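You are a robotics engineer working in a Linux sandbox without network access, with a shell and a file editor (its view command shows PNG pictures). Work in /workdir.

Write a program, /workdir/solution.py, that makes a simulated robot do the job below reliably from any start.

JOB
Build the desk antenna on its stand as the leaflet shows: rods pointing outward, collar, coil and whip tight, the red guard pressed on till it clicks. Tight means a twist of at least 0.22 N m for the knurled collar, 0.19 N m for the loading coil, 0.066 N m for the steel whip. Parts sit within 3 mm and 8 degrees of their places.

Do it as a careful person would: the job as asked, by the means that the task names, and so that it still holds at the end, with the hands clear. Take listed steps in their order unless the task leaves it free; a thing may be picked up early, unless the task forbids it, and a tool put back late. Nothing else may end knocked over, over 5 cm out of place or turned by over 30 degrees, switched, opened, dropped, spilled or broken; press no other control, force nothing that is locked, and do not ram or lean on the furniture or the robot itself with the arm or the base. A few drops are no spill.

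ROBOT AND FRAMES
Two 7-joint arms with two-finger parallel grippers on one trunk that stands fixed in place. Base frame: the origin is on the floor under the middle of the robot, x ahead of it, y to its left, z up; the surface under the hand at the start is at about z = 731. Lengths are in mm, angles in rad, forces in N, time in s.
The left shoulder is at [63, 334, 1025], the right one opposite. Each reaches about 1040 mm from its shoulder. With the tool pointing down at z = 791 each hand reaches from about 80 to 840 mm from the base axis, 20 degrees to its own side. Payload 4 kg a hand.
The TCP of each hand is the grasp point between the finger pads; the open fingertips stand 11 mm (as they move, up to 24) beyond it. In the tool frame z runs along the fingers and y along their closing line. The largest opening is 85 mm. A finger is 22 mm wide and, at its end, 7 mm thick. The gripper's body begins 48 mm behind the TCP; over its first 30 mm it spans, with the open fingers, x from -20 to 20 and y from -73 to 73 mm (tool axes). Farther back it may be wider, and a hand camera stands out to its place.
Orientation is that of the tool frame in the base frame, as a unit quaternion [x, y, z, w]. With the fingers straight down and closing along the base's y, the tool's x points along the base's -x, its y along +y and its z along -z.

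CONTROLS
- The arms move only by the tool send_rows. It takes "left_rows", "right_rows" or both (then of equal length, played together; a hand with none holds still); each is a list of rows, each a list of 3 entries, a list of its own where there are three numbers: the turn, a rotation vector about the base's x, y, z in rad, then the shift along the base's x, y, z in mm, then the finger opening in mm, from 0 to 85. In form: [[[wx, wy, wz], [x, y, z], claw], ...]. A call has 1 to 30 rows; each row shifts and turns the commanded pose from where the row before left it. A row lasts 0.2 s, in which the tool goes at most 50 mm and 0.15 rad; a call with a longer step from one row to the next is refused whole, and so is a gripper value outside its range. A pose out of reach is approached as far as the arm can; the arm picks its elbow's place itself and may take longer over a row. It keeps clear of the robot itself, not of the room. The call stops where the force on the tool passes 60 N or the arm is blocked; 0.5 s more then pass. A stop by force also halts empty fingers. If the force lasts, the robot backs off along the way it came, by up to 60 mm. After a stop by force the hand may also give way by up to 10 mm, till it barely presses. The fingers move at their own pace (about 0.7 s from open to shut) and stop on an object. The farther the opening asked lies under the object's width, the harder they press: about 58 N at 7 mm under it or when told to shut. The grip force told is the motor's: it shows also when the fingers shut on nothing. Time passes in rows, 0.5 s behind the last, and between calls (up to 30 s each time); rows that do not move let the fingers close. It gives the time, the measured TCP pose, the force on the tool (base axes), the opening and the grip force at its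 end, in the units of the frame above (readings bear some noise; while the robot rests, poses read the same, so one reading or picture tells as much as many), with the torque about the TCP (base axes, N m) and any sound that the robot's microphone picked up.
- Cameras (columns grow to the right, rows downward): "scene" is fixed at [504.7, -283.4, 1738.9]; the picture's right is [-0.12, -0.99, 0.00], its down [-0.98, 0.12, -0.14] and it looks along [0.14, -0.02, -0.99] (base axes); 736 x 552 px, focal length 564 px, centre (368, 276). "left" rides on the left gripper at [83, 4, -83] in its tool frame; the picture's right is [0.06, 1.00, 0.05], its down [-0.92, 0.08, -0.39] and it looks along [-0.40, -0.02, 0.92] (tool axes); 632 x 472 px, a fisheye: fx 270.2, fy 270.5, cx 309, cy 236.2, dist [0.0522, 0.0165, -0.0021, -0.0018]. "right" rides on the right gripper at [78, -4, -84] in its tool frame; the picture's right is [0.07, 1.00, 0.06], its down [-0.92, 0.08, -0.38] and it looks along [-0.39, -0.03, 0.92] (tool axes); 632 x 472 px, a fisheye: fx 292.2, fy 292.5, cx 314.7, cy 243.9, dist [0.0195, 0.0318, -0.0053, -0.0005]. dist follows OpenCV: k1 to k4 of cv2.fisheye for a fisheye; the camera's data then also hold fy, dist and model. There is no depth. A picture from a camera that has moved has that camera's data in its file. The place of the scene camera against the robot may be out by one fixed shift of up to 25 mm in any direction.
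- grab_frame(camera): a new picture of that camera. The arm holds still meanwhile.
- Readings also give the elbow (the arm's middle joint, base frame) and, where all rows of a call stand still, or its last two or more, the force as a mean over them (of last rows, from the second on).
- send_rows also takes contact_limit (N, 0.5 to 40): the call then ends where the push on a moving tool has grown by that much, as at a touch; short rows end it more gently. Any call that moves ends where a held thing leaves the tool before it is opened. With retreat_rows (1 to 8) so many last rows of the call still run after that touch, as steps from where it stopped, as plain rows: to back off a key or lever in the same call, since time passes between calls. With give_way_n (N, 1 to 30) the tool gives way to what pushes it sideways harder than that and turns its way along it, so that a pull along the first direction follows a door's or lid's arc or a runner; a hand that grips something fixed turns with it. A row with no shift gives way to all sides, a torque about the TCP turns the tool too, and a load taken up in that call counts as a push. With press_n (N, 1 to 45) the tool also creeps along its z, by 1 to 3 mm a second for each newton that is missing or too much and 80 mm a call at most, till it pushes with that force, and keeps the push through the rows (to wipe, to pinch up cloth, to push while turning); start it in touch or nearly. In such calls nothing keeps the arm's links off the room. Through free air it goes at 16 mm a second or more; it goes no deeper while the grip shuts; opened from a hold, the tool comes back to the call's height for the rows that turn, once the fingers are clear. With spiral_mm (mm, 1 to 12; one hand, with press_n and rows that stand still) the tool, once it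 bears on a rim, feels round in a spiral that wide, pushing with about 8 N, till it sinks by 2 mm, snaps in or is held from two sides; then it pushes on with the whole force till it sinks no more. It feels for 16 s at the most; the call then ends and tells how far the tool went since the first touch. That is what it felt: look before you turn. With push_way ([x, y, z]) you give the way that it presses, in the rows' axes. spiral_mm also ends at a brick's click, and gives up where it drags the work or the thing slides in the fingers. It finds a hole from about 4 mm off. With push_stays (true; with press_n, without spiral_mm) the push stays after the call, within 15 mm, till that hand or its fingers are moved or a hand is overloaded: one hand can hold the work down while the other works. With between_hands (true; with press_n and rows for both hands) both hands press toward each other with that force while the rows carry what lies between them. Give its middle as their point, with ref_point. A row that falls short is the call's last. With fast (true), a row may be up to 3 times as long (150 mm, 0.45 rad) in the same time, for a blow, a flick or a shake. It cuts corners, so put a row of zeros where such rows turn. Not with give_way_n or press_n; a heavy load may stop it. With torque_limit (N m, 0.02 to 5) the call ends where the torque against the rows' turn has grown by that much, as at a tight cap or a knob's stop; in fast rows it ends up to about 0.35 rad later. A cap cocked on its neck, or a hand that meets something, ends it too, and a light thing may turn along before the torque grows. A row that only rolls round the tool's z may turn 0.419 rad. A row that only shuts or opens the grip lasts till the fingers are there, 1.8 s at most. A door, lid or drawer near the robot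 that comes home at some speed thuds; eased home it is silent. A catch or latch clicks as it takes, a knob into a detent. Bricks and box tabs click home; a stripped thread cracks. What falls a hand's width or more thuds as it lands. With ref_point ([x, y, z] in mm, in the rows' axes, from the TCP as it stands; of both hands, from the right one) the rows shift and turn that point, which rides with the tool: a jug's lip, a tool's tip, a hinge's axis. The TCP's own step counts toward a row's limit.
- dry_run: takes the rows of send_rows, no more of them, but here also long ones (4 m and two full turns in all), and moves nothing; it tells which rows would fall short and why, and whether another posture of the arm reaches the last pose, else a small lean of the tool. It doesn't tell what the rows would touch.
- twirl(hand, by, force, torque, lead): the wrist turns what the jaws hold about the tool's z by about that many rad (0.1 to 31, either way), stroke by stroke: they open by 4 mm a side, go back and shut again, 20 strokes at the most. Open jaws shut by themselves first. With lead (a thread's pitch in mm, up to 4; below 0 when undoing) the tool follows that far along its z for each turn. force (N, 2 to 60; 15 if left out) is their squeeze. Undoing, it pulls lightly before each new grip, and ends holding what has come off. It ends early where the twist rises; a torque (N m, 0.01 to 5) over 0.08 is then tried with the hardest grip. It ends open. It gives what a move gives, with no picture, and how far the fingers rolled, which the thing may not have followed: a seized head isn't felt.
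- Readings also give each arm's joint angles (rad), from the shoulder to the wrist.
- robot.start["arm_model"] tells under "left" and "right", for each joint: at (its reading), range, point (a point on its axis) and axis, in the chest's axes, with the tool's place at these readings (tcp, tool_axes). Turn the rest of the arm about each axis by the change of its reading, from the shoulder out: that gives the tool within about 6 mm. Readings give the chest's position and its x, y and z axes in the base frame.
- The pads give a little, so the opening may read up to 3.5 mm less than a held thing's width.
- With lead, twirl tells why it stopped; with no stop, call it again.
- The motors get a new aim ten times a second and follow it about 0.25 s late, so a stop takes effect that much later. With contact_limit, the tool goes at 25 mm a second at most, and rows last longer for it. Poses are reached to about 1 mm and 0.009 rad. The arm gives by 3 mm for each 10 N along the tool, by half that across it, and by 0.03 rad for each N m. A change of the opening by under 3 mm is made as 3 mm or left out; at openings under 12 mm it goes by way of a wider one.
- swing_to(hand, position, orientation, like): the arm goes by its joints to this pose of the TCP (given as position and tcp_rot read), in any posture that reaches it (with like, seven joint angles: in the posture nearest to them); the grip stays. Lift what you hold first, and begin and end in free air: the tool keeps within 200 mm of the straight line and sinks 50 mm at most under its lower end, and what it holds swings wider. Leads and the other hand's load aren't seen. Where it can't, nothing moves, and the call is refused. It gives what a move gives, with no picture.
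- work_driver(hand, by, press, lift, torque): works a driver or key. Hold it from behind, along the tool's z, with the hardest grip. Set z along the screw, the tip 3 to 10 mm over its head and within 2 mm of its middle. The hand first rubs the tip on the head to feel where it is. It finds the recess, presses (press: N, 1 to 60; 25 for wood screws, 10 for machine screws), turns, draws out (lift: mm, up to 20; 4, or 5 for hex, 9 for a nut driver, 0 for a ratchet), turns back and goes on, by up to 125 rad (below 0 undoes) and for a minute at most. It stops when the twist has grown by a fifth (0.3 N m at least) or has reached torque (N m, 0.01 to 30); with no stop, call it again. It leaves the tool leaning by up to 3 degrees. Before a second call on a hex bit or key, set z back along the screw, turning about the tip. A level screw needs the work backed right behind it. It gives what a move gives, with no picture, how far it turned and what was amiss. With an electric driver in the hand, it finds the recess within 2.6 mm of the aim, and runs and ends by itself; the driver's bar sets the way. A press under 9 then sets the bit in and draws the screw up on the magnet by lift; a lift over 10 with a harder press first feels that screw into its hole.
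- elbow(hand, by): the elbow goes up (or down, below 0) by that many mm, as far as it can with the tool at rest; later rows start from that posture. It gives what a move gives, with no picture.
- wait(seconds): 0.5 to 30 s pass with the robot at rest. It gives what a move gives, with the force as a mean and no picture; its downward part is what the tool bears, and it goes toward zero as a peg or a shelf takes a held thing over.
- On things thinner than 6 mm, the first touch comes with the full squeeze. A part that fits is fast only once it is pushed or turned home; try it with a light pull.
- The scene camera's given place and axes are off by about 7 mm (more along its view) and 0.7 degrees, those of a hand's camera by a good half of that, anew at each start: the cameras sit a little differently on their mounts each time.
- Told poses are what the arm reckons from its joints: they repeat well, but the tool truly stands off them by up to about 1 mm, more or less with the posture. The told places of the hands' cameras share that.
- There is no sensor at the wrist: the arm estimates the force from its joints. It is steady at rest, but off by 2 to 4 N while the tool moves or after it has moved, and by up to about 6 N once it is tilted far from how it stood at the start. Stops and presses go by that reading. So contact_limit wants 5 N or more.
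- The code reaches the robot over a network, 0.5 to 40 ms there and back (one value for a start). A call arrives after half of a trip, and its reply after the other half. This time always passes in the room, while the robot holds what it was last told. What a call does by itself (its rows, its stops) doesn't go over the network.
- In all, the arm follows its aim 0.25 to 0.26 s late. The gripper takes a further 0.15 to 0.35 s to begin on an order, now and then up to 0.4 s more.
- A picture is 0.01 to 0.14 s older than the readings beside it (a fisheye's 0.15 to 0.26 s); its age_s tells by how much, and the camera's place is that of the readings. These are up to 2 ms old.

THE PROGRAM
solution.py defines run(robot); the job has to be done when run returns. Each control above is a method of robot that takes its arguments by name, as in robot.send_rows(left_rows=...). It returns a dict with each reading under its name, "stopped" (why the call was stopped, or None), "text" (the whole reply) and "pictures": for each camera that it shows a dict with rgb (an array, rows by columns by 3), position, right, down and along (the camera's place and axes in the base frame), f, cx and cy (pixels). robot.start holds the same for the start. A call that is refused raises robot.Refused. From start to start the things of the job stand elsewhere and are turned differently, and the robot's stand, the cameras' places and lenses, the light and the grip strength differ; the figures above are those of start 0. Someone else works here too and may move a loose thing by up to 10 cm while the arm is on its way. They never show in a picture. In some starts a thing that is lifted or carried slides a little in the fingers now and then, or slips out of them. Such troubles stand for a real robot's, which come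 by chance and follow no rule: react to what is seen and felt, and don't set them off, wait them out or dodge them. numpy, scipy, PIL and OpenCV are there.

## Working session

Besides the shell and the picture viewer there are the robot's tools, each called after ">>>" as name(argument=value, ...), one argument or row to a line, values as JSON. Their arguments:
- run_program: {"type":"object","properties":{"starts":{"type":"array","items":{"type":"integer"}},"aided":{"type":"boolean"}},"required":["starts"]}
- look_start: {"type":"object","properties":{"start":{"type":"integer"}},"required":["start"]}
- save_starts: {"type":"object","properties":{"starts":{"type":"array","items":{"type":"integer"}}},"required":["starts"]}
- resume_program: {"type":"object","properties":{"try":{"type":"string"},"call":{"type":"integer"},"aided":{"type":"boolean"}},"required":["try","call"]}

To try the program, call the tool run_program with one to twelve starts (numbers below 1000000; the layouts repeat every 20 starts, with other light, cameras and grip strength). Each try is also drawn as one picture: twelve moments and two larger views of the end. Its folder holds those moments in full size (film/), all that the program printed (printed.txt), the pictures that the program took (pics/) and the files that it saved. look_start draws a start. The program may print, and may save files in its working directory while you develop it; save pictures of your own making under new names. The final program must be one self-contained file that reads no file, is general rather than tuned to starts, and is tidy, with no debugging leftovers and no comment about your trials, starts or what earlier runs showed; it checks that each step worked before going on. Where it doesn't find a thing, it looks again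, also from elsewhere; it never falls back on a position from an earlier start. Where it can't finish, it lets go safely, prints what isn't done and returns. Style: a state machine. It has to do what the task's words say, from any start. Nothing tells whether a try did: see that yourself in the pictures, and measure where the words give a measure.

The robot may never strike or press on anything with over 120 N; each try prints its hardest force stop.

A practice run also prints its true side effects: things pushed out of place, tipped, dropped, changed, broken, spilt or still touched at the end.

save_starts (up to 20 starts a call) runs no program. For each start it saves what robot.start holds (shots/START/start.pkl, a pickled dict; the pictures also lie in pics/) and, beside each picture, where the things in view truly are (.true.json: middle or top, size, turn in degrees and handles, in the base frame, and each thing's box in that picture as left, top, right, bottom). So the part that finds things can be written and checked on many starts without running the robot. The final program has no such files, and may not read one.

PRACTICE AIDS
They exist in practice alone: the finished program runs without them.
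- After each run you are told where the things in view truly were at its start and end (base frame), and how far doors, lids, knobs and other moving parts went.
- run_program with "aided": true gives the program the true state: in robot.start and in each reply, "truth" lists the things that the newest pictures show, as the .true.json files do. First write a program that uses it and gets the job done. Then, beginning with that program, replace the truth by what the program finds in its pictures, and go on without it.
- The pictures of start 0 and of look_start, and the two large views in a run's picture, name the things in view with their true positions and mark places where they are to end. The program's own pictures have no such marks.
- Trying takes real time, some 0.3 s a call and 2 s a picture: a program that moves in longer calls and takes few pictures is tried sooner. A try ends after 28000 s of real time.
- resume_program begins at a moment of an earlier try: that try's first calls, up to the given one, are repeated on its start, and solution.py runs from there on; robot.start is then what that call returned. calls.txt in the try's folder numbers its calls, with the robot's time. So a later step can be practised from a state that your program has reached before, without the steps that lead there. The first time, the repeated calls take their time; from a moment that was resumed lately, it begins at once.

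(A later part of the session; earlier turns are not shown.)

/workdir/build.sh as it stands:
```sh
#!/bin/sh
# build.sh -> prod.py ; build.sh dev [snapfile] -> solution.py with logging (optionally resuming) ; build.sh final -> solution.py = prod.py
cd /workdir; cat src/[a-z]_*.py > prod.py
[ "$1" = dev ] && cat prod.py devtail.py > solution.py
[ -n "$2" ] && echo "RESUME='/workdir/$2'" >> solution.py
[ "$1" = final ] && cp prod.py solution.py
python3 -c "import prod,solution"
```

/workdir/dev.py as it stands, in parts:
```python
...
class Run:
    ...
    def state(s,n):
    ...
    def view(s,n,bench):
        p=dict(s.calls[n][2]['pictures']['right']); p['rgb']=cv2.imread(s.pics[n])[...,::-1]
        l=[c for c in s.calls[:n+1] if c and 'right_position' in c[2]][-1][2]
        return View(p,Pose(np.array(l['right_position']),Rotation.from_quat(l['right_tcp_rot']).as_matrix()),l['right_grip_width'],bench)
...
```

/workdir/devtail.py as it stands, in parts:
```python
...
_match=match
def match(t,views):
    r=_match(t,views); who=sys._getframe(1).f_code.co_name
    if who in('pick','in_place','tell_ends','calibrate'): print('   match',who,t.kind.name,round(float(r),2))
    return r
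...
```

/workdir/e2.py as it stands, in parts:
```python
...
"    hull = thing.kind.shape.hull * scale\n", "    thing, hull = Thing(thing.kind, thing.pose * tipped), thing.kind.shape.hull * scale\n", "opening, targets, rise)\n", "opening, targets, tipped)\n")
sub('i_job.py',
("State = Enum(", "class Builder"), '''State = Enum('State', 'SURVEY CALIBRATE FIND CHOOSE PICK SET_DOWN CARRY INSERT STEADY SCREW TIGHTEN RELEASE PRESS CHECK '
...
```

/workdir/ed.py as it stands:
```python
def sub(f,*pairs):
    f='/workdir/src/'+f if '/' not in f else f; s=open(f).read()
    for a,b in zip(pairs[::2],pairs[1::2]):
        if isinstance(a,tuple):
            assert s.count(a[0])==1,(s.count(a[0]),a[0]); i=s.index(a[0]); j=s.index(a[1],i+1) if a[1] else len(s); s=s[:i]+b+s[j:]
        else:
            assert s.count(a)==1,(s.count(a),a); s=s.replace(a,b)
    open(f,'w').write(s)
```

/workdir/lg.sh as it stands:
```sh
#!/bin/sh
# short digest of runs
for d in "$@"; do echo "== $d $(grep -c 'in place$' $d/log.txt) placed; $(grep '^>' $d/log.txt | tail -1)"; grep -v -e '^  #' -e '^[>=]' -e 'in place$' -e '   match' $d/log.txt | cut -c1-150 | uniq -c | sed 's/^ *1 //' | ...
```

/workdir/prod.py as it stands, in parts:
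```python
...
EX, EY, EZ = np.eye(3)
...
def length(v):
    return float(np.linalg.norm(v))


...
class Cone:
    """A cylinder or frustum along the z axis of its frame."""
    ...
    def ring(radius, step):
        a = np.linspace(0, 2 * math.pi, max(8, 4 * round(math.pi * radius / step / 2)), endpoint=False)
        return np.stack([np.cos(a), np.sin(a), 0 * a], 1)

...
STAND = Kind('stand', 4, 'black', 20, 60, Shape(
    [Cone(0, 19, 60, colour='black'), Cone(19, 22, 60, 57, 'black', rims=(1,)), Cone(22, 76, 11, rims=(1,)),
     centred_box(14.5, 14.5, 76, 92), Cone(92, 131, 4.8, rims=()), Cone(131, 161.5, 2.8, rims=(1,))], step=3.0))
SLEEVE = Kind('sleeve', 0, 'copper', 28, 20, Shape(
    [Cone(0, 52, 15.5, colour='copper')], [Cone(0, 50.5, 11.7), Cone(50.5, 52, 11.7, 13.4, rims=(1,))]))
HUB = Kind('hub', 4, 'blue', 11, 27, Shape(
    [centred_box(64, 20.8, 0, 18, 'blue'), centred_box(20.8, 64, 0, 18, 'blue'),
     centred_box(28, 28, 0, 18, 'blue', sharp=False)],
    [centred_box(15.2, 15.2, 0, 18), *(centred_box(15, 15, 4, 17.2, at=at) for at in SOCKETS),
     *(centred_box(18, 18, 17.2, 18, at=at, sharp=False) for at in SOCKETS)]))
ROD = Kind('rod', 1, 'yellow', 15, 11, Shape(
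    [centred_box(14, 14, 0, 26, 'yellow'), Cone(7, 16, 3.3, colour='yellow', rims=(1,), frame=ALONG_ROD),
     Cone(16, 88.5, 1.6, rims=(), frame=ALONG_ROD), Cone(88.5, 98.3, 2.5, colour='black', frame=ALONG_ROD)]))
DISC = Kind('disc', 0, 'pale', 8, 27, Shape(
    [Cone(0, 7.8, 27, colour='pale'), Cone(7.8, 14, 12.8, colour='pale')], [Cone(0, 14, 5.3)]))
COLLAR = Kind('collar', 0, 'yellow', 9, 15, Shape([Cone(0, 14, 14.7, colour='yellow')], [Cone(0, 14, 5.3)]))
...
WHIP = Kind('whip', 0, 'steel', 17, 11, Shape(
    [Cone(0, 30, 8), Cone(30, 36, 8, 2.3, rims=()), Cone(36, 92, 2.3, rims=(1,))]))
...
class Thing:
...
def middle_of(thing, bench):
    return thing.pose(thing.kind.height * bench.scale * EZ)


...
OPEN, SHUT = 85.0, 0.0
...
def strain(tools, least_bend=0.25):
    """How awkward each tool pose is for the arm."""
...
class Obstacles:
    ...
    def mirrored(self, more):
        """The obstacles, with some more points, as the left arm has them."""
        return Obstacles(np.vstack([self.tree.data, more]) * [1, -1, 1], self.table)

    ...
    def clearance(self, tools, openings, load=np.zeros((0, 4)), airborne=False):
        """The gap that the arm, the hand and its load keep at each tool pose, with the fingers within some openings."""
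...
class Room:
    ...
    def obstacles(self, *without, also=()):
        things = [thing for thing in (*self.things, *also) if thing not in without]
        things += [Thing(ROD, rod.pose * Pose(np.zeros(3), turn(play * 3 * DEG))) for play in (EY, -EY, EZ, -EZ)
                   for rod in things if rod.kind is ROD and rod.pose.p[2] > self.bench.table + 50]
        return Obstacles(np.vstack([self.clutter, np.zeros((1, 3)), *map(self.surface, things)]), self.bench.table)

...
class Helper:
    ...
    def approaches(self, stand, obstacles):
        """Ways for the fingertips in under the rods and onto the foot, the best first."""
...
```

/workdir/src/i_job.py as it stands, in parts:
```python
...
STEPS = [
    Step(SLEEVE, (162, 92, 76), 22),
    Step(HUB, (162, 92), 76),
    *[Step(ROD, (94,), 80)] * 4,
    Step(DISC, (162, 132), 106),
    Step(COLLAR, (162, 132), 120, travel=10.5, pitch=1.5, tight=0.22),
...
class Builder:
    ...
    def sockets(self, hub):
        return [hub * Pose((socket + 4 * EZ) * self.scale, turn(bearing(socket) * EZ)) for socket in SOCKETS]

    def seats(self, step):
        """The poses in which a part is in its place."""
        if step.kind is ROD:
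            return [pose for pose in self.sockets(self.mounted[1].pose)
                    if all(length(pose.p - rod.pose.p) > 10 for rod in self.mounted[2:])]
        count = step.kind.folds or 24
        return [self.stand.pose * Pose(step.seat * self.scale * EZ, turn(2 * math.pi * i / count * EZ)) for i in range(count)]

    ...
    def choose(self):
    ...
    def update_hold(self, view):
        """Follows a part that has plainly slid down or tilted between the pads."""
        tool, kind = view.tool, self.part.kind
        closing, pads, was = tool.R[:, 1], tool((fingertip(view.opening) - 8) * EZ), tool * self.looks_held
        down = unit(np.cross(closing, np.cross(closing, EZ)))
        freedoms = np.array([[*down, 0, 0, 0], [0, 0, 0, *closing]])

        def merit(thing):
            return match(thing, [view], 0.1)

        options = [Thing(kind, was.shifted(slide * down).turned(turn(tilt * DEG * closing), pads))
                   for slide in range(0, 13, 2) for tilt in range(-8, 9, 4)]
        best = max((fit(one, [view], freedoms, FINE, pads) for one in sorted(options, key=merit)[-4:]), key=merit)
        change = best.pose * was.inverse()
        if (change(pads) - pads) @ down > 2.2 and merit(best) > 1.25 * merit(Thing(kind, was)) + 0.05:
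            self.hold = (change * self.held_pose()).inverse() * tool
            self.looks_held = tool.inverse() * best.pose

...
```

```bash
cd /workdir && python3 - <<'E'
from ed import sub
sub('i_job.py','''        tool, kind = view.tool, self.part.kind
        closing, pads, was''','''        tool, kind = view.tool, self.part.kind
        if kind in (ROD, WHIP):         # these show too few edges
            return
        closing, pads, was''')
E
./build.sh dev
cat > t14.py <<'E'
from dev import *
for n in (1,2,3,4,5,7,9,10):
    R=Run(f'014_start{n}')
    first=min(int(os.path.basename(f).split('_')[0]) for f in glob.glob(R.dir+'/snap/*_pick.pkl'))
    B=R.state(first); B.unsure=[]; B.mounted=[]; B.shunned=[]; B.put_aside=[]
    t=time.time(); s=B.choose(); print(n,s,B.part.kind.name,B.mounting,round(B.plan.cost,1),'t',round(time.time()-t,1),'stand',B.stand.pose.p,[(x.kind.name,int(length(middle_of(x,B.bench)-B.stand.pose.p))) for x in B.loose if length(middle_of(x,B.bench)-B.stand.pose.p)<150])
    # helper with antenna built
    hub=B.seats(STEPS[1])[0]
    ant=[Thing(SLEEVE,B.seats(STEPS[0])[0]),Thing(HUB,hub),*(Thing(ROD,p) for p in B.sockets(hub)),Thing(DISC,B.seats(STEPS[6])[0])]
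    B.room.things=[x for x in B.room.things if x.kind not in (SLEEVE,HUB,ROD,DISC,COLLAR)]+ant
    H=B.helper
    other_hand = [B.stand.pose.p + radius * Cone.ring(radius, 10) + (height + 120 * B.scale) * EZ for radius, height in ((35, 0), (55, 35), (80, 65), (110, 100), (110, 130), (110, 170))]
    post=[x for x in B.room.things if x.kind in (STAND,SLEEVE)]
    ob=B.room.obstacles(*post).mirrored(np.vstack(other_hand))
    t=time.time(); A=H.approaches(B.stand,ob); print('   approaches',len(A),round(time.time()-t,1))
    for a in A[:2]: print('    ',a[-1].p,'z',a[-1].R[:,2],'x',a[-1].R[:,0],'strain',strain([a[0],a[-1]],-0.5),'gap',ob.clearance(a,SHUT).min().round(1))
E
python3 t14.py
```

```text
1 State.PICK sleeve True 1.8 t 8.3 stand [ 686.68 -423.59  741.87] []
   approaches 10 1.1
     [644.66 385.55 797.79] z [ 0.51  0.57 -0.64] x [-0.43  0.82  0.38] strain [0.91 0.96] gap 12.9
     [632.43 398.35 796.72] z [ 0.79  0.35 -0.5 ] x [0.19 0.63 0.75] strain [1.24 3.73] gap 13.8
2 State.PICK coil False 5.1 t 5.4 stand [ 496.56 -318.48  730.05] [('coil', 127)]
   approaches 5 1.6
     [528.93 273.97 780.85] z [-0.43  0.75 -0.5 ] x [0.62 0.65 0.43] strain [5.03 5.36] gap 12.2
     [526.89 277.51 783.03] z [-0.38  0.66 -0.64] x [0.59 0.71 0.38] strain [4.09 4.73] gap 4.7
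3 State.PICK sleeve True 1.9 t 3.8 stand [ 658.33 -254.43  743.33] []
   approaches 8 2.1
     [641.09 201.5  794.46] z [ 0.35  0.79 -0.5 ] x [ 0.89 -0.12  0.43] strain [5.42 5.67] gap 11.9
     [635.65 203.59 794.46] z [ 0.43  0.75 -0.5 ] x [ 0.88 -0.22  0.43] strain [10.08 10.1 ] gap 13.4
4 State.PICK rod False 12.0 t 8.5 stand [ 739.62 -297.2   728.58] [('rod', 89), ('rod', 147), ('guard', 148)]
   approaches 10 1.8
     [681.64 290.78 781.08] z [ 0.85  0.18 -0.5 ] x [0.06 0.9  0.43] strain [1.22 0.91] gap 12.3
     [678.81 289.8  779.42] z [ 0.93  0.1  -0.34] x [0.24 0.53 0.81] strain [2.19 2.34] gap 10.8
5 State.PICK sleeve True 1.9 t 8.3 stand [ 674.16 -458.83  740.26] [('coil', 142)]
   approaches 5 0.9
     [657.2  406.54 791.04] z [ 0.35  0.79 -0.5 ] x [ 0.89 -0.12  0.43] strain [5.13 3.64] gap 13.0
     [661.15 402.43 789.38] z [ 0.2   0.92 -0.34] x [0.55 0.19 0.81] strain [1.9  5.99] gap 11.6
7 State.PICK rod False 0.1 t 9.8 stand [ 734.   -236.19  745.55] [('rod', 106), ('insulator', 116)]
   approaches 7 2.0
     [706.53 188.69 796.27] z [ 0.35  0.79 -0.5 ] x [-0.69  0.58  0.43] strain [4.02 3.27] gap 12.7
     [706.6  188.65 796.27] z [ 0.51  0.7  -0.5 ] x [ 0.85 -0.31  0.43] strain [10.28  9.32] gap 12.7
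9 State.PICK rod False 0.1 t 2.4 stand [ 462.77 -426.81  736.53] [('rod', 113)]
   approaches 9 1.0
     [479.95 373.75 787.72] z [-0.18  0.85 -0.5 ] x [0.8  0.42 0.43] strain [0.17 0.2 ] gap 13.5
     [481.85 371.31 786.06] z [-0.29  0.89 -0.34] x [-0.57  0.13  0.81] strain [5.13 4.95] gap 16.6
10 State.PICK sleeve True 1.9 t 13.0 stand [ 463.31 -380.    738.21] [('hub', 128), ('sleeve', 101), ('guard', 123)]
   approaches 10 1.0
     [468.6  320.19 788.44] z [-0.1   0.93 -0.34] x [0.47 0.35 0.81] strain [2.53 2.59] gap 17.3
     [463.12 322.87 790.1 ] z [ 0.09  0.86 -0.5 ] x [0.89 0.16 0.43] strain [4.78 5.18] gap 14.2
```

>>> run_program(
  starts=[1,2,3,4,5,7,9,10],
  aided=true,
)

```text
start 1: the program ran to its end; ended at 102 s after 55 calls; force stops 0; side effects: none; picture: runs/015_start1/film.png
truly, at the start (base frame, mm): antenna stand middle [686.0, -423.0, 828.0], turned 10.0 degrees; copper sleeve middle [545.0, -357.0, 769.0], turned -114.0 degrees; cross hub middle [454.0, -204.0, 751.0], turned 26.0 degrees; radial rod middle [577.0, -766.0, 755.0], turned -81.0 degrees; radial rod middle [411.0, -672.0, 755.0], turned 24.0 degrees; radial rod middle [474.0, -885.0, 755.0], turned -117.0 degrees; radial rod middle [597.0, -560.0, 755.0], turned 115.0 degrees; clamp disc middle [690.0, -851.0, 749.0], turned -104.0 degrees; insulator middle [808.0, -226.0, 751.0], turned -4.0 degrees; knurled collar middle [640.0, -236.0, 749.0], turned 142.0 degrees; loading coil middle [557.0, -189.0, 755.0], turned 160.0 degrees; steel whip middle [678.0, -731.0, 797.0], turned -169.0 degrees; tip guard middle [447.0, -395.0, 749.0], turned -149.0 degrees; training pack middle [590.0, -13.0, 781.0], turned -119.0 degrees; training pack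 middle [628.0, -34.0, 781.0], turned -119.0 degrees; training pack middle [665.0, -54.0, 781.0], turned -119.0 degrees
truly, at the end (base frame, mm): antenna stand middle [686.0, -423.0, 828.0], turned 10.0 degrees; copper sleeve middle [545.0, -357.0, 769.0], turned -114.0 degrees; cross hub middle [454.0, -204.0, 751.0], turned 26.0 degrees; radial rod middle [577.0, -766.0, 755.0], turned -81.0 degrees; radial rod middle [411.0, -672.0, 755.0], turned 24.0 degrees; radial rod middle [474.0, -885.0, 755.0], turned -117.0 degrees; radial rod middle [597.0, -560.0, 755.0], turned 115.0 degrees; clamp disc middle [690.0, -851.0, 749.0], turned -104.0 degrees; insulator middle [808.0, -226.0, 751.0], turned -4.0 degrees; knurled collar middle [640.0, -236.0, 749.0], turned 142.0 degrees; loading coil middle [557.0, -189.0, 755.0], turned 160.0 degrees; steel whip middle [678.0, -731.0, 797.0], turned -169.0 degrees; tip guard middle [447.0, -395.0, 749.0], turned -149.0 degrees; radial holder middle [489.0, -652.0, 751.0], turned -146.0 degrees; training pack middle [703.0, -75.0, 781.0], turned -119.0 degrees; training pack middle [665.0, -54.0, 781.0], turned -119.0 degrees
TypeError: match() takes 2 positional arguments but 3 were given

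start 2: the program ran to its end; ended at 104 s after 55 calls; force stops 0; side effects: none; picture: runs/015_start2/film.png
truly, at the start (base frame, mm): antenna stand middle [497.0, -319.0, 806.0], turned 178.0 degrees; copper sleeve middle [466.0, -523.0, 755.0], turned 121.0 degrees; cross hub middle [782.0, -212.0, 739.0], turned -100.0 degrees; radial rod middle [603.0, -500.0, 742.0], turned -171.0 degrees; radial rod middle [743.0, -574.0, 742.0], turned -87.0 degrees; radial rod middle [650.0, -596.0, 742.0], turned 46.0 degrees; radial rod middle [744.0, -337.0, 742.0], turned -139.0 degrees; clamp disc middle [449.0, -93.0, 737.0], turned -161.0 degrees; insulator middle [777.0, -31.0, 739.0], turned -16.0 degrees; knurled collar middle [554.0, -122.0, 737.0], turned -38.0 degrees; loading coil middle [483.0, -189.0, 742.0], turned 50.0 degrees; steel whip middle [812.0, -543.0, 779.0], turned 62.0 degrees; tip guard middle [698.0, -533.0, 737.0], turned 86.0 degrees; radial holder middle [524.0, -556.0, 739.0], turned -93.0 degrees; training pack middle [597.0, 91.0, 773.0], turned -112.0 degrees; training pack middle [640.0, 74.0, 773.0], turned -112.0 degrees
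truly, at the end (base frame, mm): antenna stand middle [497.0, -319.0, 806.0], turned 178.0 degrees; copper sleeve middle [466.0, -523.0, 755.0], turned 121.0 degrees; cross hub middle [782.0, -212.0, 739.0], turned -100.0 degrees; radial rod middle [603.0, -500.0, 742.0], turned -171.0 degrees; radial rod middle [743.0, -574.0, 742.0], turned -87.0 degrees; radial rod middle [650.0, -596.0, 742.0], turned 46.0 degrees; radial rod middle [744.0, -337.0, 742.0], turned -139.0 degrees; clamp disc middle [449.0, -93.0, 737.0], turned -161.0 degrees; insulator middle [777.0, -31.0, 739.0], turned -16.0 degrees; knurled collar middle [554.0, -122.0, 737.0], turned -38.0 degrees; loading coil middle [483.0, -189.0, 742.0], turned 50.0 degrees; steel whip middle [812.0, -543.0, 779.0], turned 62.0 degrees; tip guard middle [698.0, -533.0, 737.0], turned 86.0 degrees; training pack middle [597.0, 91.0, 773.0], turned -112.0 degrees; training pack middle [640.0, 74.0, 773.0], turned -112.0 degrees; battery holder middle [662.0, 65.0, 741.0], turned -22.0 degrees
TypeError: match() takes 2 positional arguments but 3 were given

start 3: the program ran to its end; ended at 99 s after 55 calls; force stops 0; side effects: none; picture: runs/015_start3/film.png
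truly, at the start (base frame, mm): antenna stand middle [658.0, -255.0, 820.0], turned -179.0 degrees; copper sleeve middle [690.0, -416.0, 768.0], turned -163.0 degrees; cross hub middle [446.0, -309.0, 752.0], turned 127.0 degrees; radial rod middle [510.0, -131.0, 756.0], turned -176.0 degrees; radial rod middle [747.0, -631.0, 756.0], turned 160.0 degrees; radial rod middle [591.0, -644.0, 756.0], turned -73.0 degrees; radial rod middle [799.0, -368.0, 756.0], turned 8.0 degrees; clamp disc middle [368.0, -67.0, 750.0], turned 147.0 degrees; insulator middle [737.0, 71.0, 752.0], turned 84.0 degrees; knurled collar middle [685.0, -2.0, 750.0], turned 169.0 degrees; loading coil middle [777.0, -152.0, 756.0], turned -171.0 degrees; steel whip middle [768.0, -568.0, 793.0], turned -152.0 degrees; tip guard middle [506.0, -244.0, 750.0], turned 168.0 degrees; radial holder middle [595.0, -478.0, 752.0], turned 85.0 degrees; training pack middle [556.0, 120.0, 786.0], turned -72.0 degrees; training pack middle [600.0, 134.0, 786.0], turned -72.0 degrees
truly, at the end (base frame, mm): antenna stand middle [658.0, -255.0, 820.0], turned -179.0 degrees; copper sleeve middle [690.0, -416.0, 768.0], turned -163.0 degrees; cross hub middle [446.0, -309.0, 752.0], turned 127.0 degrees; radial rod middle [510.0, -131.0, 756.0], turned -176.0 degrees; radial rod middle [747.0, -631.0, 756.0], turned 160.0 degrees; radial rod middle [591.0, -644.0, 756.0], turned -73.0 degrees; radial rod middle [799.0, -368.0, 756.0], turned 8.0 degrees; clamp disc middle [368.0, -67.0, 750.0], turned 147.0 degrees; insulator middle [737.0, 71.0, 752.0], turned 84.0 degrees; knurled collar middle [685.0, -2.0, 750.0], turned 169.0 degrees; loading coil middle [777.0, -152.0, 756.0], turned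 -171.0 degrees; steel whip middle [768.0, -568.0, 793.0], turned -152.0 degrees; tip guard middle [506.0, -244.0, 750.0], turned 168.0 degrees; radial holder middle [595.0, -478.0, 752.0], turned 85.0 degrees; whip holder middle [768.0, -568.0, 752.0], turned -92.0 degrees; leaflet middle [971.0, -247.0, 882.0], turned -85.0 degrees
TypeError: match() takes 2 positional arguments but 3 were given

start 4: the program ran to its end; ended at 109 s after 55 calls; force stops 0; side effects: none; picture: runs/015_start4/film.png
truly, at the start (base frame, mm): antenna stand middle [740.0, -297.0, 811.0], turned 104.0 degrees; copper sleeve middle [641.0, -141.0, 756.0], turned 176.0 degrees; cross hub middle [485.0, -155.0, 738.0], turned -79.0 degrees; radial rod middle [589.0, -301.0, 742.0], turned 107.0 degrees; radial rod middle [702.0, -219.0, 742.0], turned -168.0 degrees; radial rod middle [399.0, -432.0, 742.0], turned -154.0 degrees; radial rod middle [467.0, -331.0, 742.0], turned 106.0 degrees; clamp disc middle [759.0, -83.0, 736.0], turned -117.0 degrees; insulator middle [852.0, -408.0, 738.0], turned -72.0 degrees; knurled collar middle [550.0, -182.0, 736.0], turned -36.0 degrees; loading coil middle [645.0, 36.0, 742.0], turned 161.0 degrees; steel whip middle [707.0, -605.0, 782.0], turned -87.0 degrees; tip guard middle [762.0, -443.0, 736.0], turned 123.0 degrees; training pack middle [560.0, 118.0, 774.0], turned -73.0 degrees; radial holder middle [659.0, -491.0, 739.0], turned -123.0 degrees; training pack middle [607.0, 131.0, 774.0], turned -73.0 degrees
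truly, at the end (base frame, mm): antenna stand middle [740.0, -297.0, 811.0], turned 104.0 degrees; copper sleeve middle [641.0, -141.0, 756.0], turned 176.0 degrees; cross hub middle [485.0, -155.0, 738.0], turned -79.0 degrees; radial rod middle [589.0, -301.0, 742.0], turned 107.0 degrees; radial rod middle [702.0, -219.0, 742.0], turned -168.0 degrees; radial rod middle [399.0, -432.0, 742.0], turned -154.0 degrees; radial rod middle [467.0, -331.0, 742.0], turned 106.0 degrees; clamp disc middle [759.0, -83.0, 736.0], turned -117.0 degrees; insulator middle [852.0, -408.0, 738.0], turned -72.0 degrees; knurled collar middle [550.0, -182.0, 736.0], turned -36.0 degrees; loading coil middle [645.0, 36.0, 742.0], turned 161.0 degrees; steel whip middle [707.0, -605.0, 782.0], turned -87.0 degrees; tip guard middle [762.0, -443.0, 736.0], turned 123.0 degrees; leaflet middle [989.0, -275.0, 872.0], turned -87.0 degrees; radial holder middle [659.0, -491.0, 739.0], turned -123.0 degrees; training pack middle [653.0, 145.0, 774.0], turned -73.0 degrees
TypeError: match() takes 2 positional arguments but 3 were given

start 5: the program ran to its end; ended at 107 s after 55 calls; force stops 0; side effects: none; picture: runs/015_start5/film.png
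truly, at the start (base frame, mm): antenna stand middle [674.0, -459.0, 816.0], turned -34.0 degrees; copper sleeve middle [537.0, -391.0, 765.0], turned -16.0 degrees; cross hub middle [674.0, -252.0, 749.0], turned 88.0 degrees; radial rod middle [549.0, -236.0, 752.0], turned 7.0 degrees; radial rod middle [459.0, -459.0, 752.0], turned -131.0 degrees; radial rod middle [673.0, -712.0, 752.0], turned 175.0 degrees; radial rod middle [335.0, -704.0, 752.0], turned -134.0 degrees; clamp disc middle [417.0, -140.0, 747.0], turned 98.0 degrees; insulator middle [743.0, -157.0, 749.0], turned 169.0 degrees; knurled collar middle [536.0, -162.0, 747.0], turned 165.0 degrees; loading coil middle [738.0, -336.0, 752.0], turned -85.0 degrees; steel whip middle [741.0, -593.0, 789.0], turned -31.0 degrees; tip guard middle [528.0, -324.0, 747.0], turned 82.0 degrees; training pack middle [594.0, -39.0, 784.0], turned -75.0 degrees; training pack middle [640.0, -27.0, 784.0], turned -75.0 degrees; training pack middle [686.0, -15.0, 784.0], turned -75.0 degrees
truly, at the end (base frame, mm): antenna stand middle [674.0, -459.0, 816.0], turned -34.0 degrees; copper sleeve middle [537.0, -391.0, 765.0], turned -16.0 degrees; cross hub middle [674.0, -252.0, 749.0], turned 88.0 degrees; radial rod middle [549.0, -236.0, 752.0], turned 7.0 degrees; radial rod middle [459.0, -459.0, 752.0], turned -131.0 degrees; radial rod middle [673.0, -712.0, 752.0], turned 175.0 degrees; radial rod middle [335.0, -704.0, 752.0], turned -134.0 degrees; clamp disc middle [417.0, -140.0, 747.0], turned 98.0 degrees; insulator middle [743.0, -157.0, 749.0], turned 169.0 degrees; knurled collar middle [536.0, -162.0, 747.0], turned 165.0 degrees; loading coil middle [738.0, -336.0, 752.0], turned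 -85.0 degrees; steel whip middle [741.0, -593.0, 789.0], turned -31.0 degrees; tip guard middle [528.0, -324.0, 747.0], turned 82.0 degrees; radial holder middle [506.0, -628.0, 749.0], turned -83.0 degrees; whip holder middle [741.0, -593.0, 749.0], turned -68.0 degrees; training pack middle [594.0, -39.0, 784.0], turned -75.0 degrees
TypeError: match() takes 2 positional arguments but 3 were given

start 7: the program ran to its end; ended at 104 s after 55 calls; force stops 0; side effects: none; picture: runs/015_start7/film.png
truly, at the start (base frame, mm): antenna stand middle [734.0, -236.0, 820.0], turned -104.0 degrees; copper sleeve middle [714.0, -86.0, 769.0], turned 165.0 degrees; cross hub middle [819.0, -83.0, 753.0], turned -13.0 degrees; radial rod middle [592.0, -143.0, 757.0], turned 6.0 degrees; radial rod middle [596.0, -232.0, 757.0], turned -147.0 degrees; radial rod middle [513.0, -545.0, 757.0], turned -176.0 degrees; radial rod middle [700.0, -512.0, 757.0], turned -70.0 degrees; clamp disc middle [566.0, -338.0, 751.0], turned 36.0 degrees; insulator middle [786.0, -340.0, 753.0], turned 133.0 degrees; knurled collar middle [555.0, -104.0, 751.0], turned -44.0 degrees; loading coil middle [490.0, -80.0, 757.0], turned -85.0 degrees; steel whip middle [790.0, -542.0, 794.0], turned 62.0 degrees; tip guard middle [388.0, -359.0, 751.0], turned 13.0 degrees; training pack middle [651.0, 56.0, 787.0], turned -42.0 degrees; training pack middle [681.0, 89.0, 787.0], turned -42.0 degrees; training pack middle [711.0, 123.0, 787.0], turned -42.0 degrees
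truly, at the end (base frame, mm): antenna stand middle [734.0, -236.0, 820.0], turned -104.0 degrees; copper sleeve middle [714.0, -86.0, 769.0], turned 165.0 degrees; cross hub middle [819.0, -83.0, 753.0], turned -13.0 degrees; radial rod middle [592.0, -143.0, 757.0], turned 6.0 degrees; radial rod middle [596.0, -232.0, 757.0], turned -147.0 degrees; radial rod middle [513.0, -545.0, 757.0], turned -176.0 degrees; radial rod middle [700.0, -512.0, 757.0], turned -70.0 degrees; clamp disc middle [566.0, -338.0, 751.0], turned 36.0 degrees; insulator middle [786.0, -340.0, 753.0], turned 133.0 degrees; knurled collar middle [555.0, -104.0, 751.0], turned -44.0 degrees; loading coil middle [490.0, -80.0, 757.0], turned -85.0 degrees; steel whip middle [790.0, -542.0, 794.0], turned 62.0 degrees; tip guard middle [388.0, -359.0, 751.0], turned 13.0 degrees; training pack middle [651.0, 56.0, 787.0], turned -42.0 degrees; radial holder middle [635.0, -496.0, 754.0], turned -67.0 degrees; training pack middle [681.0, 89.0, 787.0], turned -42.0 degrees
TypeError: match() takes 2 positional arguments but 3 were given

start 9: the program ran to its end; ended at 98 s after 55 calls; force stops 0; side effects: none; picture: runs/015_start9/film.png
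truly, at the start (base frame, mm): antenna stand middle [463.0, -427.0, 814.0], turned -161.0 degrees; copper sleeve middle [629.0, -102.0, 762.0], turned -27.0 degrees; cross hub middle [479.0, -183.0, 746.0], turned 53.0 degrees; radial rod middle [335.0, -585.0, 749.0], turned -146.0 degrees; radial rod middle [673.0, -303.0, 749.0], turned 5.0 degrees; radial rod middle [696.0, -709.0, 749.0], turned -63.0 degrees; radial rod middle [452.0, -582.0, 749.0], turned -84.0 degrees; clamp disc middle [601.0, -544.0, 744.0], turned -56.0 degrees; insulator middle [631.0, -373.0, 746.0], turned 112.0 degrees; knurled collar middle [674.0, -172.0, 744.0], turned -179.0 degrees; loading coil middle [701.0, -522.0, 749.0], turned 93.0 degrees; steel whip middle [596.0, -677.0, 787.0], turned 74.0 degrees; tip guard middle [597.0, -243.0, 744.0], turned -90.0 degrees; power supply middle [596.0, 102.0, 753.0], turned -124.0 degrees; radial holder middle [524.0, -653.0, 746.0], turned -107.0 degrees; training pack middle [706.0, -39.0, 777.0], turned -92.0 degrees
truly, at the end (base frame, mm): antenna stand middle [463.0, -427.0, 814.0], turned -161.0 degrees; copper sleeve middle [629.0, -102.0, 762.0], turned -27.0 degrees; cross hub middle [479.0, -183.0, 746.0], turned 53.0 degrees; radial rod middle [335.0, -585.0, 749.0], turned -146.0 degrees; radial rod middle [673.0, -303.0, 749.0], turned 5.0 degrees; radial rod middle [696.0, -709.0, 749.0], turned -63.0 degrees; radial rod middle [452.0, -582.0, 749.0], turned -84.0 degrees; clamp disc middle [601.0, -544.0, 744.0], turned -56.0 degrees; insulator middle [631.0, -373.0, 746.0], turned 112.0 degrees; knurled collar middle [674.0, -172.0, 744.0], turned -179.0 degrees; loading coil middle [701.0, -522.0, 749.0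], turned 93.0 degrees; steel whip middle [596.0, -677.0, 787.0], turned 74.0 degrees; tip guard middle [597.0, -243.0, 744.0], turned -90.0 degrees; radial holder middle [524.0, -653.0, 746.0], turned -107.0 degrees; whip holder middle [596.0, -677.0, 746.0], turned -92.0 degrees
TypeError: match() takes 2 positional arguments but 3 were given

start 10: the program ran to its end; ended at 116 s after 55 calls; force stops 0; side effects: none; picture: runs/015_start10/film.png
truly, at the start (base frame, mm): antenna stand middle [464.0, -380.0, 817.0], turned 147.0 degrees; copper sleeve middle [428.0, -472.0, 763.0], turned -37.0 degrees; cross hub middle [581.0, -433.0, 746.0], turned -23.0 degrees; radial rod middle [683.0, -310.0, 750.0], turned -109.0 degrees; radial rod middle [628.0, -548.0, 750.0], turned -20.0 degrees; radial rod middle [711.0, -425.0, 750.0], turned 136.0 degrees; radial rod middle [515.0, -725.0, 750.0], turned -167.0 degrees; clamp disc middle [440.0, -37.0, 744.0], turned 148.0 degrees; insulator middle [501.0, -211.0, 746.0], turned -37.0 degrees; knurled collar middle [543.0, -195.0, 744.0], turned 121.0 degrees; loading coil middle [687.0, -196.0, 750.0], turned -54.0 degrees; steel whip middle [601.0, -654.0, 789.0], turned -133.0 degrees; tip guard middle [586.0, -360.0, 744.0], turned 124.0 degrees; training pack middle [624.0, 5.0, 783.0], turned -54.0 degrees; radial holder middle [483.0, -607.0, 746.0], turned -91.0 degrees; power supply middle [482.0, 181.0, 754.0], turned -148.0 degrees
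truly, at the end (base frame, mm): antenna stand middle [464.0, -380.0, 817.0], turned 147.0 degrees; copper sleeve middle [428.0, -472.0, 763.0], turned -37.0 degrees; cross hub middle [581.0, -433.0, 746.0], turned -23.0 degrees; radial rod middle [683.0, -310.0, 750.0], turned -109.0 degrees; radial rod middle [628.0, -548.0, 750.0], turned -20.0 degrees; radial rod middle [711.0, -425.0, 750.0], turned 136.0 degrees; radial rod middle [515.0, -725.0, 750.0], turned -167.0 degrees; clamp disc middle [440.0, -37.0, 744.0], turned 148.0 degrees; insulator middle [501.0, -211.0, 746.0], turned -37.0 degrees; knurled collar middle [543.0, -195.0, 744.0], turned 121.0 degrees; loading coil middle [687.0, -196.0, 750.0], turned -54.0 degrees; steel whip middle [601.0, -654.0, 789.0], turned -133.0 degrees; tip guard middle [586.0, -360.0, 744.0], turned 124.0 degrees; radial holder middle [483.0, -607.0, 746.0], turned -91.0 degrees; whip holder middle [601.0, -654.0, 746.0], turned -103.0 degrees; cooling fan middle [601.0, 228.0, 757.0], turned -117.0 degrees
TypeError: match() takes 2 positional arguments but 3 were given
```

```bash
cd /workdir && sed -i 's/^def match(t,views):/def match(t,views,*a):/; s/r=_match(t,views); who/r=_match(t,views,*a); who/' devtail.py && ./build.sh dev; python3 -m pyflakes prod.py 2>&1 | head -3; rm -rf runs/015*; df -h . | tail -1
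```

```text
python3.13: No module named pyflakes
/dev/vda        252G  2.4G   79G   3% /
```

>>> run_program(
  starts=[7],
  aided=true,
)

```text
start 7: the program ran to its end; ended at 1266 s after 723 calls; force stops 0; side effects: none; picture: runs/016_start7/film.png
truly, at the start (base frame, mm): antenna stand middle [734.0, -236.0, 820.0], turned -104.0 degrees; copper sleeve middle [714.0, -86.0, 769.0], turned 165.0 degrees; cross hub middle [819.0, -83.0, 753.0], turned -13.0 degrees; radial rod middle [592.0, -143.0, 757.0], turned 6.0 degrees; radial rod middle [596.0, -232.0, 757.0], turned -147.0 degrees; radial rod middle [513.0, -545.0, 757.0], turned -176.0 degrees; radial rod middle [700.0, -512.0, 757.0], turned -70.0 degrees; clamp disc middle [566.0, -338.0, 751.0], turned 36.0 degrees; insulator middle [786.0, -340.0, 753.0], turned 133.0 degrees; knurled collar middle [555.0, -104.0, 751.0], turned -44.0 degrees; loading coil middle [490.0, -80.0, 757.0], turned -85.0 degrees; steel whip middle [790.0, -542.0, 794.0], turned 62.0 degrees; tip guard middle [388.0, -359.0, 751.0], turned 13.0 degrees; training pack middle [651.0, 56.0, 787.0], turned -42.0 degrees; training pack middle [681.0, 89.0, 787.0], turned -42.0 degrees; training pack middle [711.0, 123.0, 787.0], turned -42.0 degrees
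truly, at the end (base frame, mm): antenna stand middle [733.0, -234.0, 820.0], turned -110.0 degrees; copper sleeve middle [733.0, -234.0, 790.0], turned 129.0 degrees; cross hub middle [733.0, -234.0, 825.0], turned -23.0 degrees; radial rod middle [758.0, -177.0, 832.0], turned 67.0 degrees; radial rod middle [675.0, -210.0, 832.0], turned 157.0 degrees; radial rod middle [709.0, -292.0, 832.0], turned -113.0 degrees; radial rod middle [791.0, -259.0, 832.0], turned -22.0 degrees; clamp disc middle [733.0, -234.0, 851.0], turned -31.0 degrees; insulator middle [732.0, -234.0, 879.0], turned 138.0 degrees; knurled collar middle [733.0, -234.0, 864.0], turned 10.0 degrees; loading coil middle [733.0, -234.0, 911.0], turned -123.0 degrees; steel whip middle [733.0, -234.0, 972.0], turned 33.0 degrees; tip guard middle [732.0, -234.0, 1014.0], turned -113.0 degrees; radial holder middle [635.0, -496.0, 754.0], turned -67.0 degrees; power supply middle [534.0, 299.0, 761.0], turned -51.0 degrees; whip holder middle [790.0, -542.0, 753.0], turned -58.0 degrees
The antenna is built.
```

```bash
cd /workdir && ./lg.sh runs/016*; grep -e '^= steady' -e '^> \(tighten\|screw\|press\|steady\)' -e '^= twist' runs/016_start7/log.txt | sed 's/ cpu.*//; s/  */ /g' | cut -c1-150
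```

```text
== runs/016_start7 12 placed; > withdraw guard call 721 cpu 94 wall 2048
collar, pick: the collar is no longer where it was
! SLID coil call 511 [ 1.5  0.9 -0.9] t0
! SLID coil call 535 [1.5 1.3 0.4] t0
! SLID coil call 539 [ 1.1  2.1 -0. ] t0
! SLID coil call 542 [ 1.8  0.9 -1.1] t0
! SLID coil call 552 [1.  1.7 0.6] t0
The antenna is built.
> steady collar call 270
= steady 47 [707.6 188.8 785.4] z[ 3.6 8. -4.8] x[-7. 5.7 4.3] F[-7.2 -6.9 25. ] q[0.066, 1.454, -0.962, 1.185, -0.517, 0.03, 2.787]
> screw collar call 277
= twist_on_opening -0.070 spin -98 above 8.9 coll[ 0.2 -0.5 0.8] y35 t0 stan[-0.1 -0.3 1. ] y-105 t0
> screw collar call 279
= twist_on_opening 0.151 spin -98 above 8.0 coll[-0.3 0.5 0.7] y164 t0 stan[-0.1 0.7 1. ] y-105 t0
> screw collar call 287
= twist_on_opening 0.154 spin -98 above 7.0 coll[-0.3 1.4 2. ] y-66 t0 stan[-1.1 0.7 1. ] y-105 t0
> screw collar call 293
= twist_on_opening -0.040 spin -98 above 6.1 coll[-0.2 -1.2 -0.4] y66 t0 stan[-1.1 1.7 1. ] y-105 t0
> screw collar call 300
= twist_on_opening 0.012 spin -98 above 5.1 coll[-0.3 3. 0.7] y-81 t0 stan[-1.1 1.7 1. ] y-106 t0
> screw collar call 306
= twist_on_opening -0.027 spin -98 above 4.2 coll[-1.5 1.3 1.2] y47 t0 stan[-1.1 1.7 1. ] y-106 t0
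> screw collar call 315
= twist_on_opening 0.109 spin -98 above 3.2 coll[-0.3 1.1 1.1] y-174 t0 stan[-1.1 1.7 1. ] y-106 t0
> screw collar call 324
= twist_on_opening 0.050 spin -98 above 2.2 coll[-1.5 2.3 1.8] y-51 t0 stan[-2.1 1.7 1. ] y-106 t0
> screw collar call 332
= twist_on_opening -0.262 spin -98 above 1.3 coll[-1.2 2.5 0.5] y68 t0 stan[-2.1 1.7 1. ] y-106 t0
> screw collar call 338
= twist_on_opening 0.099 spin -98 above 0.3 coll[-0.5 0.1 0.8] y-172 t0 stan[-2.1 2.7 1. ] y-106 t0
> screw collar call 345
= twist_on_opening -0.209 spin -98 above -0.6 coll[-1.2 -1.7 -0.8] y96 t0 stan[-2.1 2.7 1. ] y-107 t0
> screw collar call 351
= twist_on_opening -0.041 spin -94 above -1.6 coll[-0.3 2.9 0.3] y19 t0 stan[-2.1 2.7 1. ] y-107 t0
> tighten collar call 356
= twist_on_opening 0.366 spin -68 above -1.6 coll[-2.1 3. 0.3] y16 t0 stan[-2.1 2.7 1. ] y-107 t0
> steady coil call 426
= steady 47 [704.9 187.2 785.5] z[ 3.6 8. -4.8] x[-7. 5.7 4.3] F[-9.2 -5.3 25.7] q[0.056, 1.459, -0.977, 1.197, -0.295, 0.021, 2.58]
> screw coil call 433
= twist_on_opening -0.000 spin -69 above 4.5 coil[1.1 0.1 0.9] y-158 t0 stan[-0. -0.1 1. ] y-105 t0
> screw coil call 435
= twist_on_opening -0.085 spin -69 above 4.0 coil[-0.9 0. 1.9] y42 t0 stan[-1. 0.9 1. ] y-106 t0
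> screw coil call 440
= twist_on_opening 0.038 spin -69 above 3.6 coil[-0.7 -0.9 1.1] y-118 t0 stan[-1. 0.9 1. ] y-106 t0
> screw coil call 446
= twist_on_opening -0.168 spin -69 above 3.1 coil[-0.2 -1.1 0.4] y82 t0 stan[-1. 0.9 1. ] y-106 t0
> screw coil call 451
= twist_on_opening -0.026 spin -69 above 2.7 coil[-0.5 -2.2 1.9] y-55 t0 stan[-1. 0.9 1. ] y-107 t0
> screw coil call 456
= twist_on_opening 0.144 spin -69 above 2.3 coil[ 0.1 -1.7 0.7] y-175 t0 stan[-1. 1.9 1. ] y-107 t0
> screw coil call 464
= twist_on_opening 0.169 spin -69 above 1.8 coil[-0. -1.9 0.9] y94 t0 stan[-1. 1.9 1. ] y-107 t0
> tighten coil call 471
= twist_on_opening -0.015 spin -39 above 1.8 coil[-0.9 2.2 0.2] y89 t0 stan[-1. 1.9 1. ] y-107 t0
= twist_on_opening 0.223 spin -44 above 1.8 coil[-1.2 2.3 -0.1] y85 t0 stan[-1. 1.9 1. ] y-107 t0
= twist_on_opening -0.125 spin -48 above 1.8 coil[-0.8 2.4 -0.1] y80 t0 stan[-1. 1.9 1. ] y-107 t0
= twist_on_opening 0.200 spin -53 above 1.8 coil[-1.4 2.2 0.1] y76 t0 stan[-1. 1.9 1. ] y-107 t0
= twist_on_opening -0.029 spin -58 above 1.8 coil[-1.1 2.4 -0.6] y71 t0 stan[-1. 1.9 1. ] y-107 t0
= twist_on_opening -0.082 spin -62 above 1.8 coil[-0.8 3.1 0.6] y66 t0 stan[-1. 1.9 1. ] y-107 t0
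> screw coil call 496
= twist_on_opening 0.202 spin -69 above 1.4 coil[ 0.3 -2.5 1.1] y-91 t0 stan[-1. 2.9 1. ] y-108 t0
> tighten coil call 504
= twist_on_opening 0.044 spin -39 above 1.4 coil[-0.8 2.9 0.2] y-96 t0 stan[-1. 2.9 1. ] y-108 t0
= twist_on_opening 0.061 spin -43 above 1.4 coil[-1.1 3.2 0.4] y-100 t0 stan[-1. 2.9 1. ] y-108 t0
> screw coil call 515
= twist_on_opening -0.012 spin -69 above 0.9 coil[ 0.4 -3. 1. ] y101 t0 stan[-1. 2.9 1. ] y-108 t0
> screw coil call 520
= twist_on_opening 0.074 spin -69 above 0.5 coil[ 0.4 -2.8 0.7] y47 t0 stan[-1. 2.9 1. ] y-109 t0
> screw coil call 525
= twist_on_opening 0.002 spin -39 above 0.1 coil[ 0.9 -1.5 0.4] y22 t0 stan[-1. 2.9 1. ] y-109 t0
> tighten coil call 530
= twist_on_opening 0.121 spin -39 above 0.1 coil[-1.1 3.3 -0.5] y18 t0 stan[-1. 2.9 1. ] y-109 t0
= twist_on_opening -0.253 spin -44 above 0.1 coil[-0.8 3. -1.1] y13 t0 stan[-1. 2.9 1. ] y-109 t0
= twist_on_opening -0.005 spin -48 above 0.1 coil[-1.3 3.4 -1. ] y9 t0 stan[-1. 2.9 1. ] y-109 t0
> screw coil call 544
= twist_on_opening -0.050 spin -34 above -0.2 coil[ 0.4 -1.4 1.2] y-107 t0 stan[-1. 2.9 1. ] y-109 t0
> tighten coil call 549
= twist_on_opening 0.177 spin -38 above -0.2 coil[-2.4 0.9 -0.5] y-111 t0 stan[-1. 2.9 1. ] y-109 t0
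= twist_on_opening 0.242 spin -43 above -0.2 coil[-1.6 3. -0.9] y-116 t0 stan[-1. 2.9 1. ] y-109 t0
= twist_on_opening 0.235 spin -47 above -0.2 coil[-2.1 3.1 -0.5] y-120 t0 stan[-1. 2.9 1. ] y-109 t0
= twist_on_opening 0.461 spin -51 above -0.2 coil[-2.4 2.4 -0.5] y-123 t0 stan[-1. 2.9 1. ] y-109 t0
> steady whip call 593
= steady 47 [702.8 185.7 785.6] z[ 3.6 8. -4.8] x[-7. 5.7 4.3] F[-8. -4.3 24.3] q[0.051, 1.459, -0.984, 1.216, -0.136, -0.002, 2.429]
> screw whip call 600
= twist_on_opening -0.060 spin -62 above 4.9 whip[1.5 0.7 3.6] y18 t0 stan[ 0.1 -0.3 1. ] y-108 t0
> screw whip call 602
= twist_on_opening -0.110 spin -62 above 4.6 whip[-0. 0.7 2.7] y-121 t0 stan[ 0.1 -0.3 1. ] y-108 t0
> screw whip call 609
= twist_on_opening -0.030 spin -62 above 4.3 whip[-0.6 -0.5 1.2] y99 t0 stan[-0.9 -0.3 1. ] y-109 t0
> screw whip call 617
= twist_on_opening 0.095 spin -62 above 4.0 whip[-0.9 -0.2 3.4] y-41 t0 stan[-0.9 0.7 1. ] y-109 t0
> screw whip call 625
= twist_on_opening 0.164 spin -62 above 3.7 whip[-0.4 -0.9 3.8] y178 t0 stan[-0.9 0.7 1. ] y-109 t0
> screw whip call 634
= twist_on_opening -0.160 spin -50 above 3.4 whip[-0.6 -0.5 3.4] y51 t0 stan[-0.9 0.7 1. ] y-109 t0
> tighten whip call 640
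= twist_on_opening 0.091 spin -32 above 3.4 whip[-1.4 0.1 3. ] y47 t0 stan[-0.9 0.7 1. ] y-110 t0
= twist_on_opening 0.058 spin -36 above 3.4 whip[-0.7 0.2 2.5] y43 t0 stan[-0.9 0.7 1. ] y-110 t0
= twist_on_opening 0.069 spin -41 above 3.4 whip[-0.8 0.5 3.2] y38 t0 stan[-0.9 0.7 1. ] y-110 t0
= twist_on_opening 0.243 spin -45 above 3.4 whip[-1.6 0.7 2.2] y33 t0 stan[-0.9 0.7 1. ] y-110 t0
> press guard call 690
```

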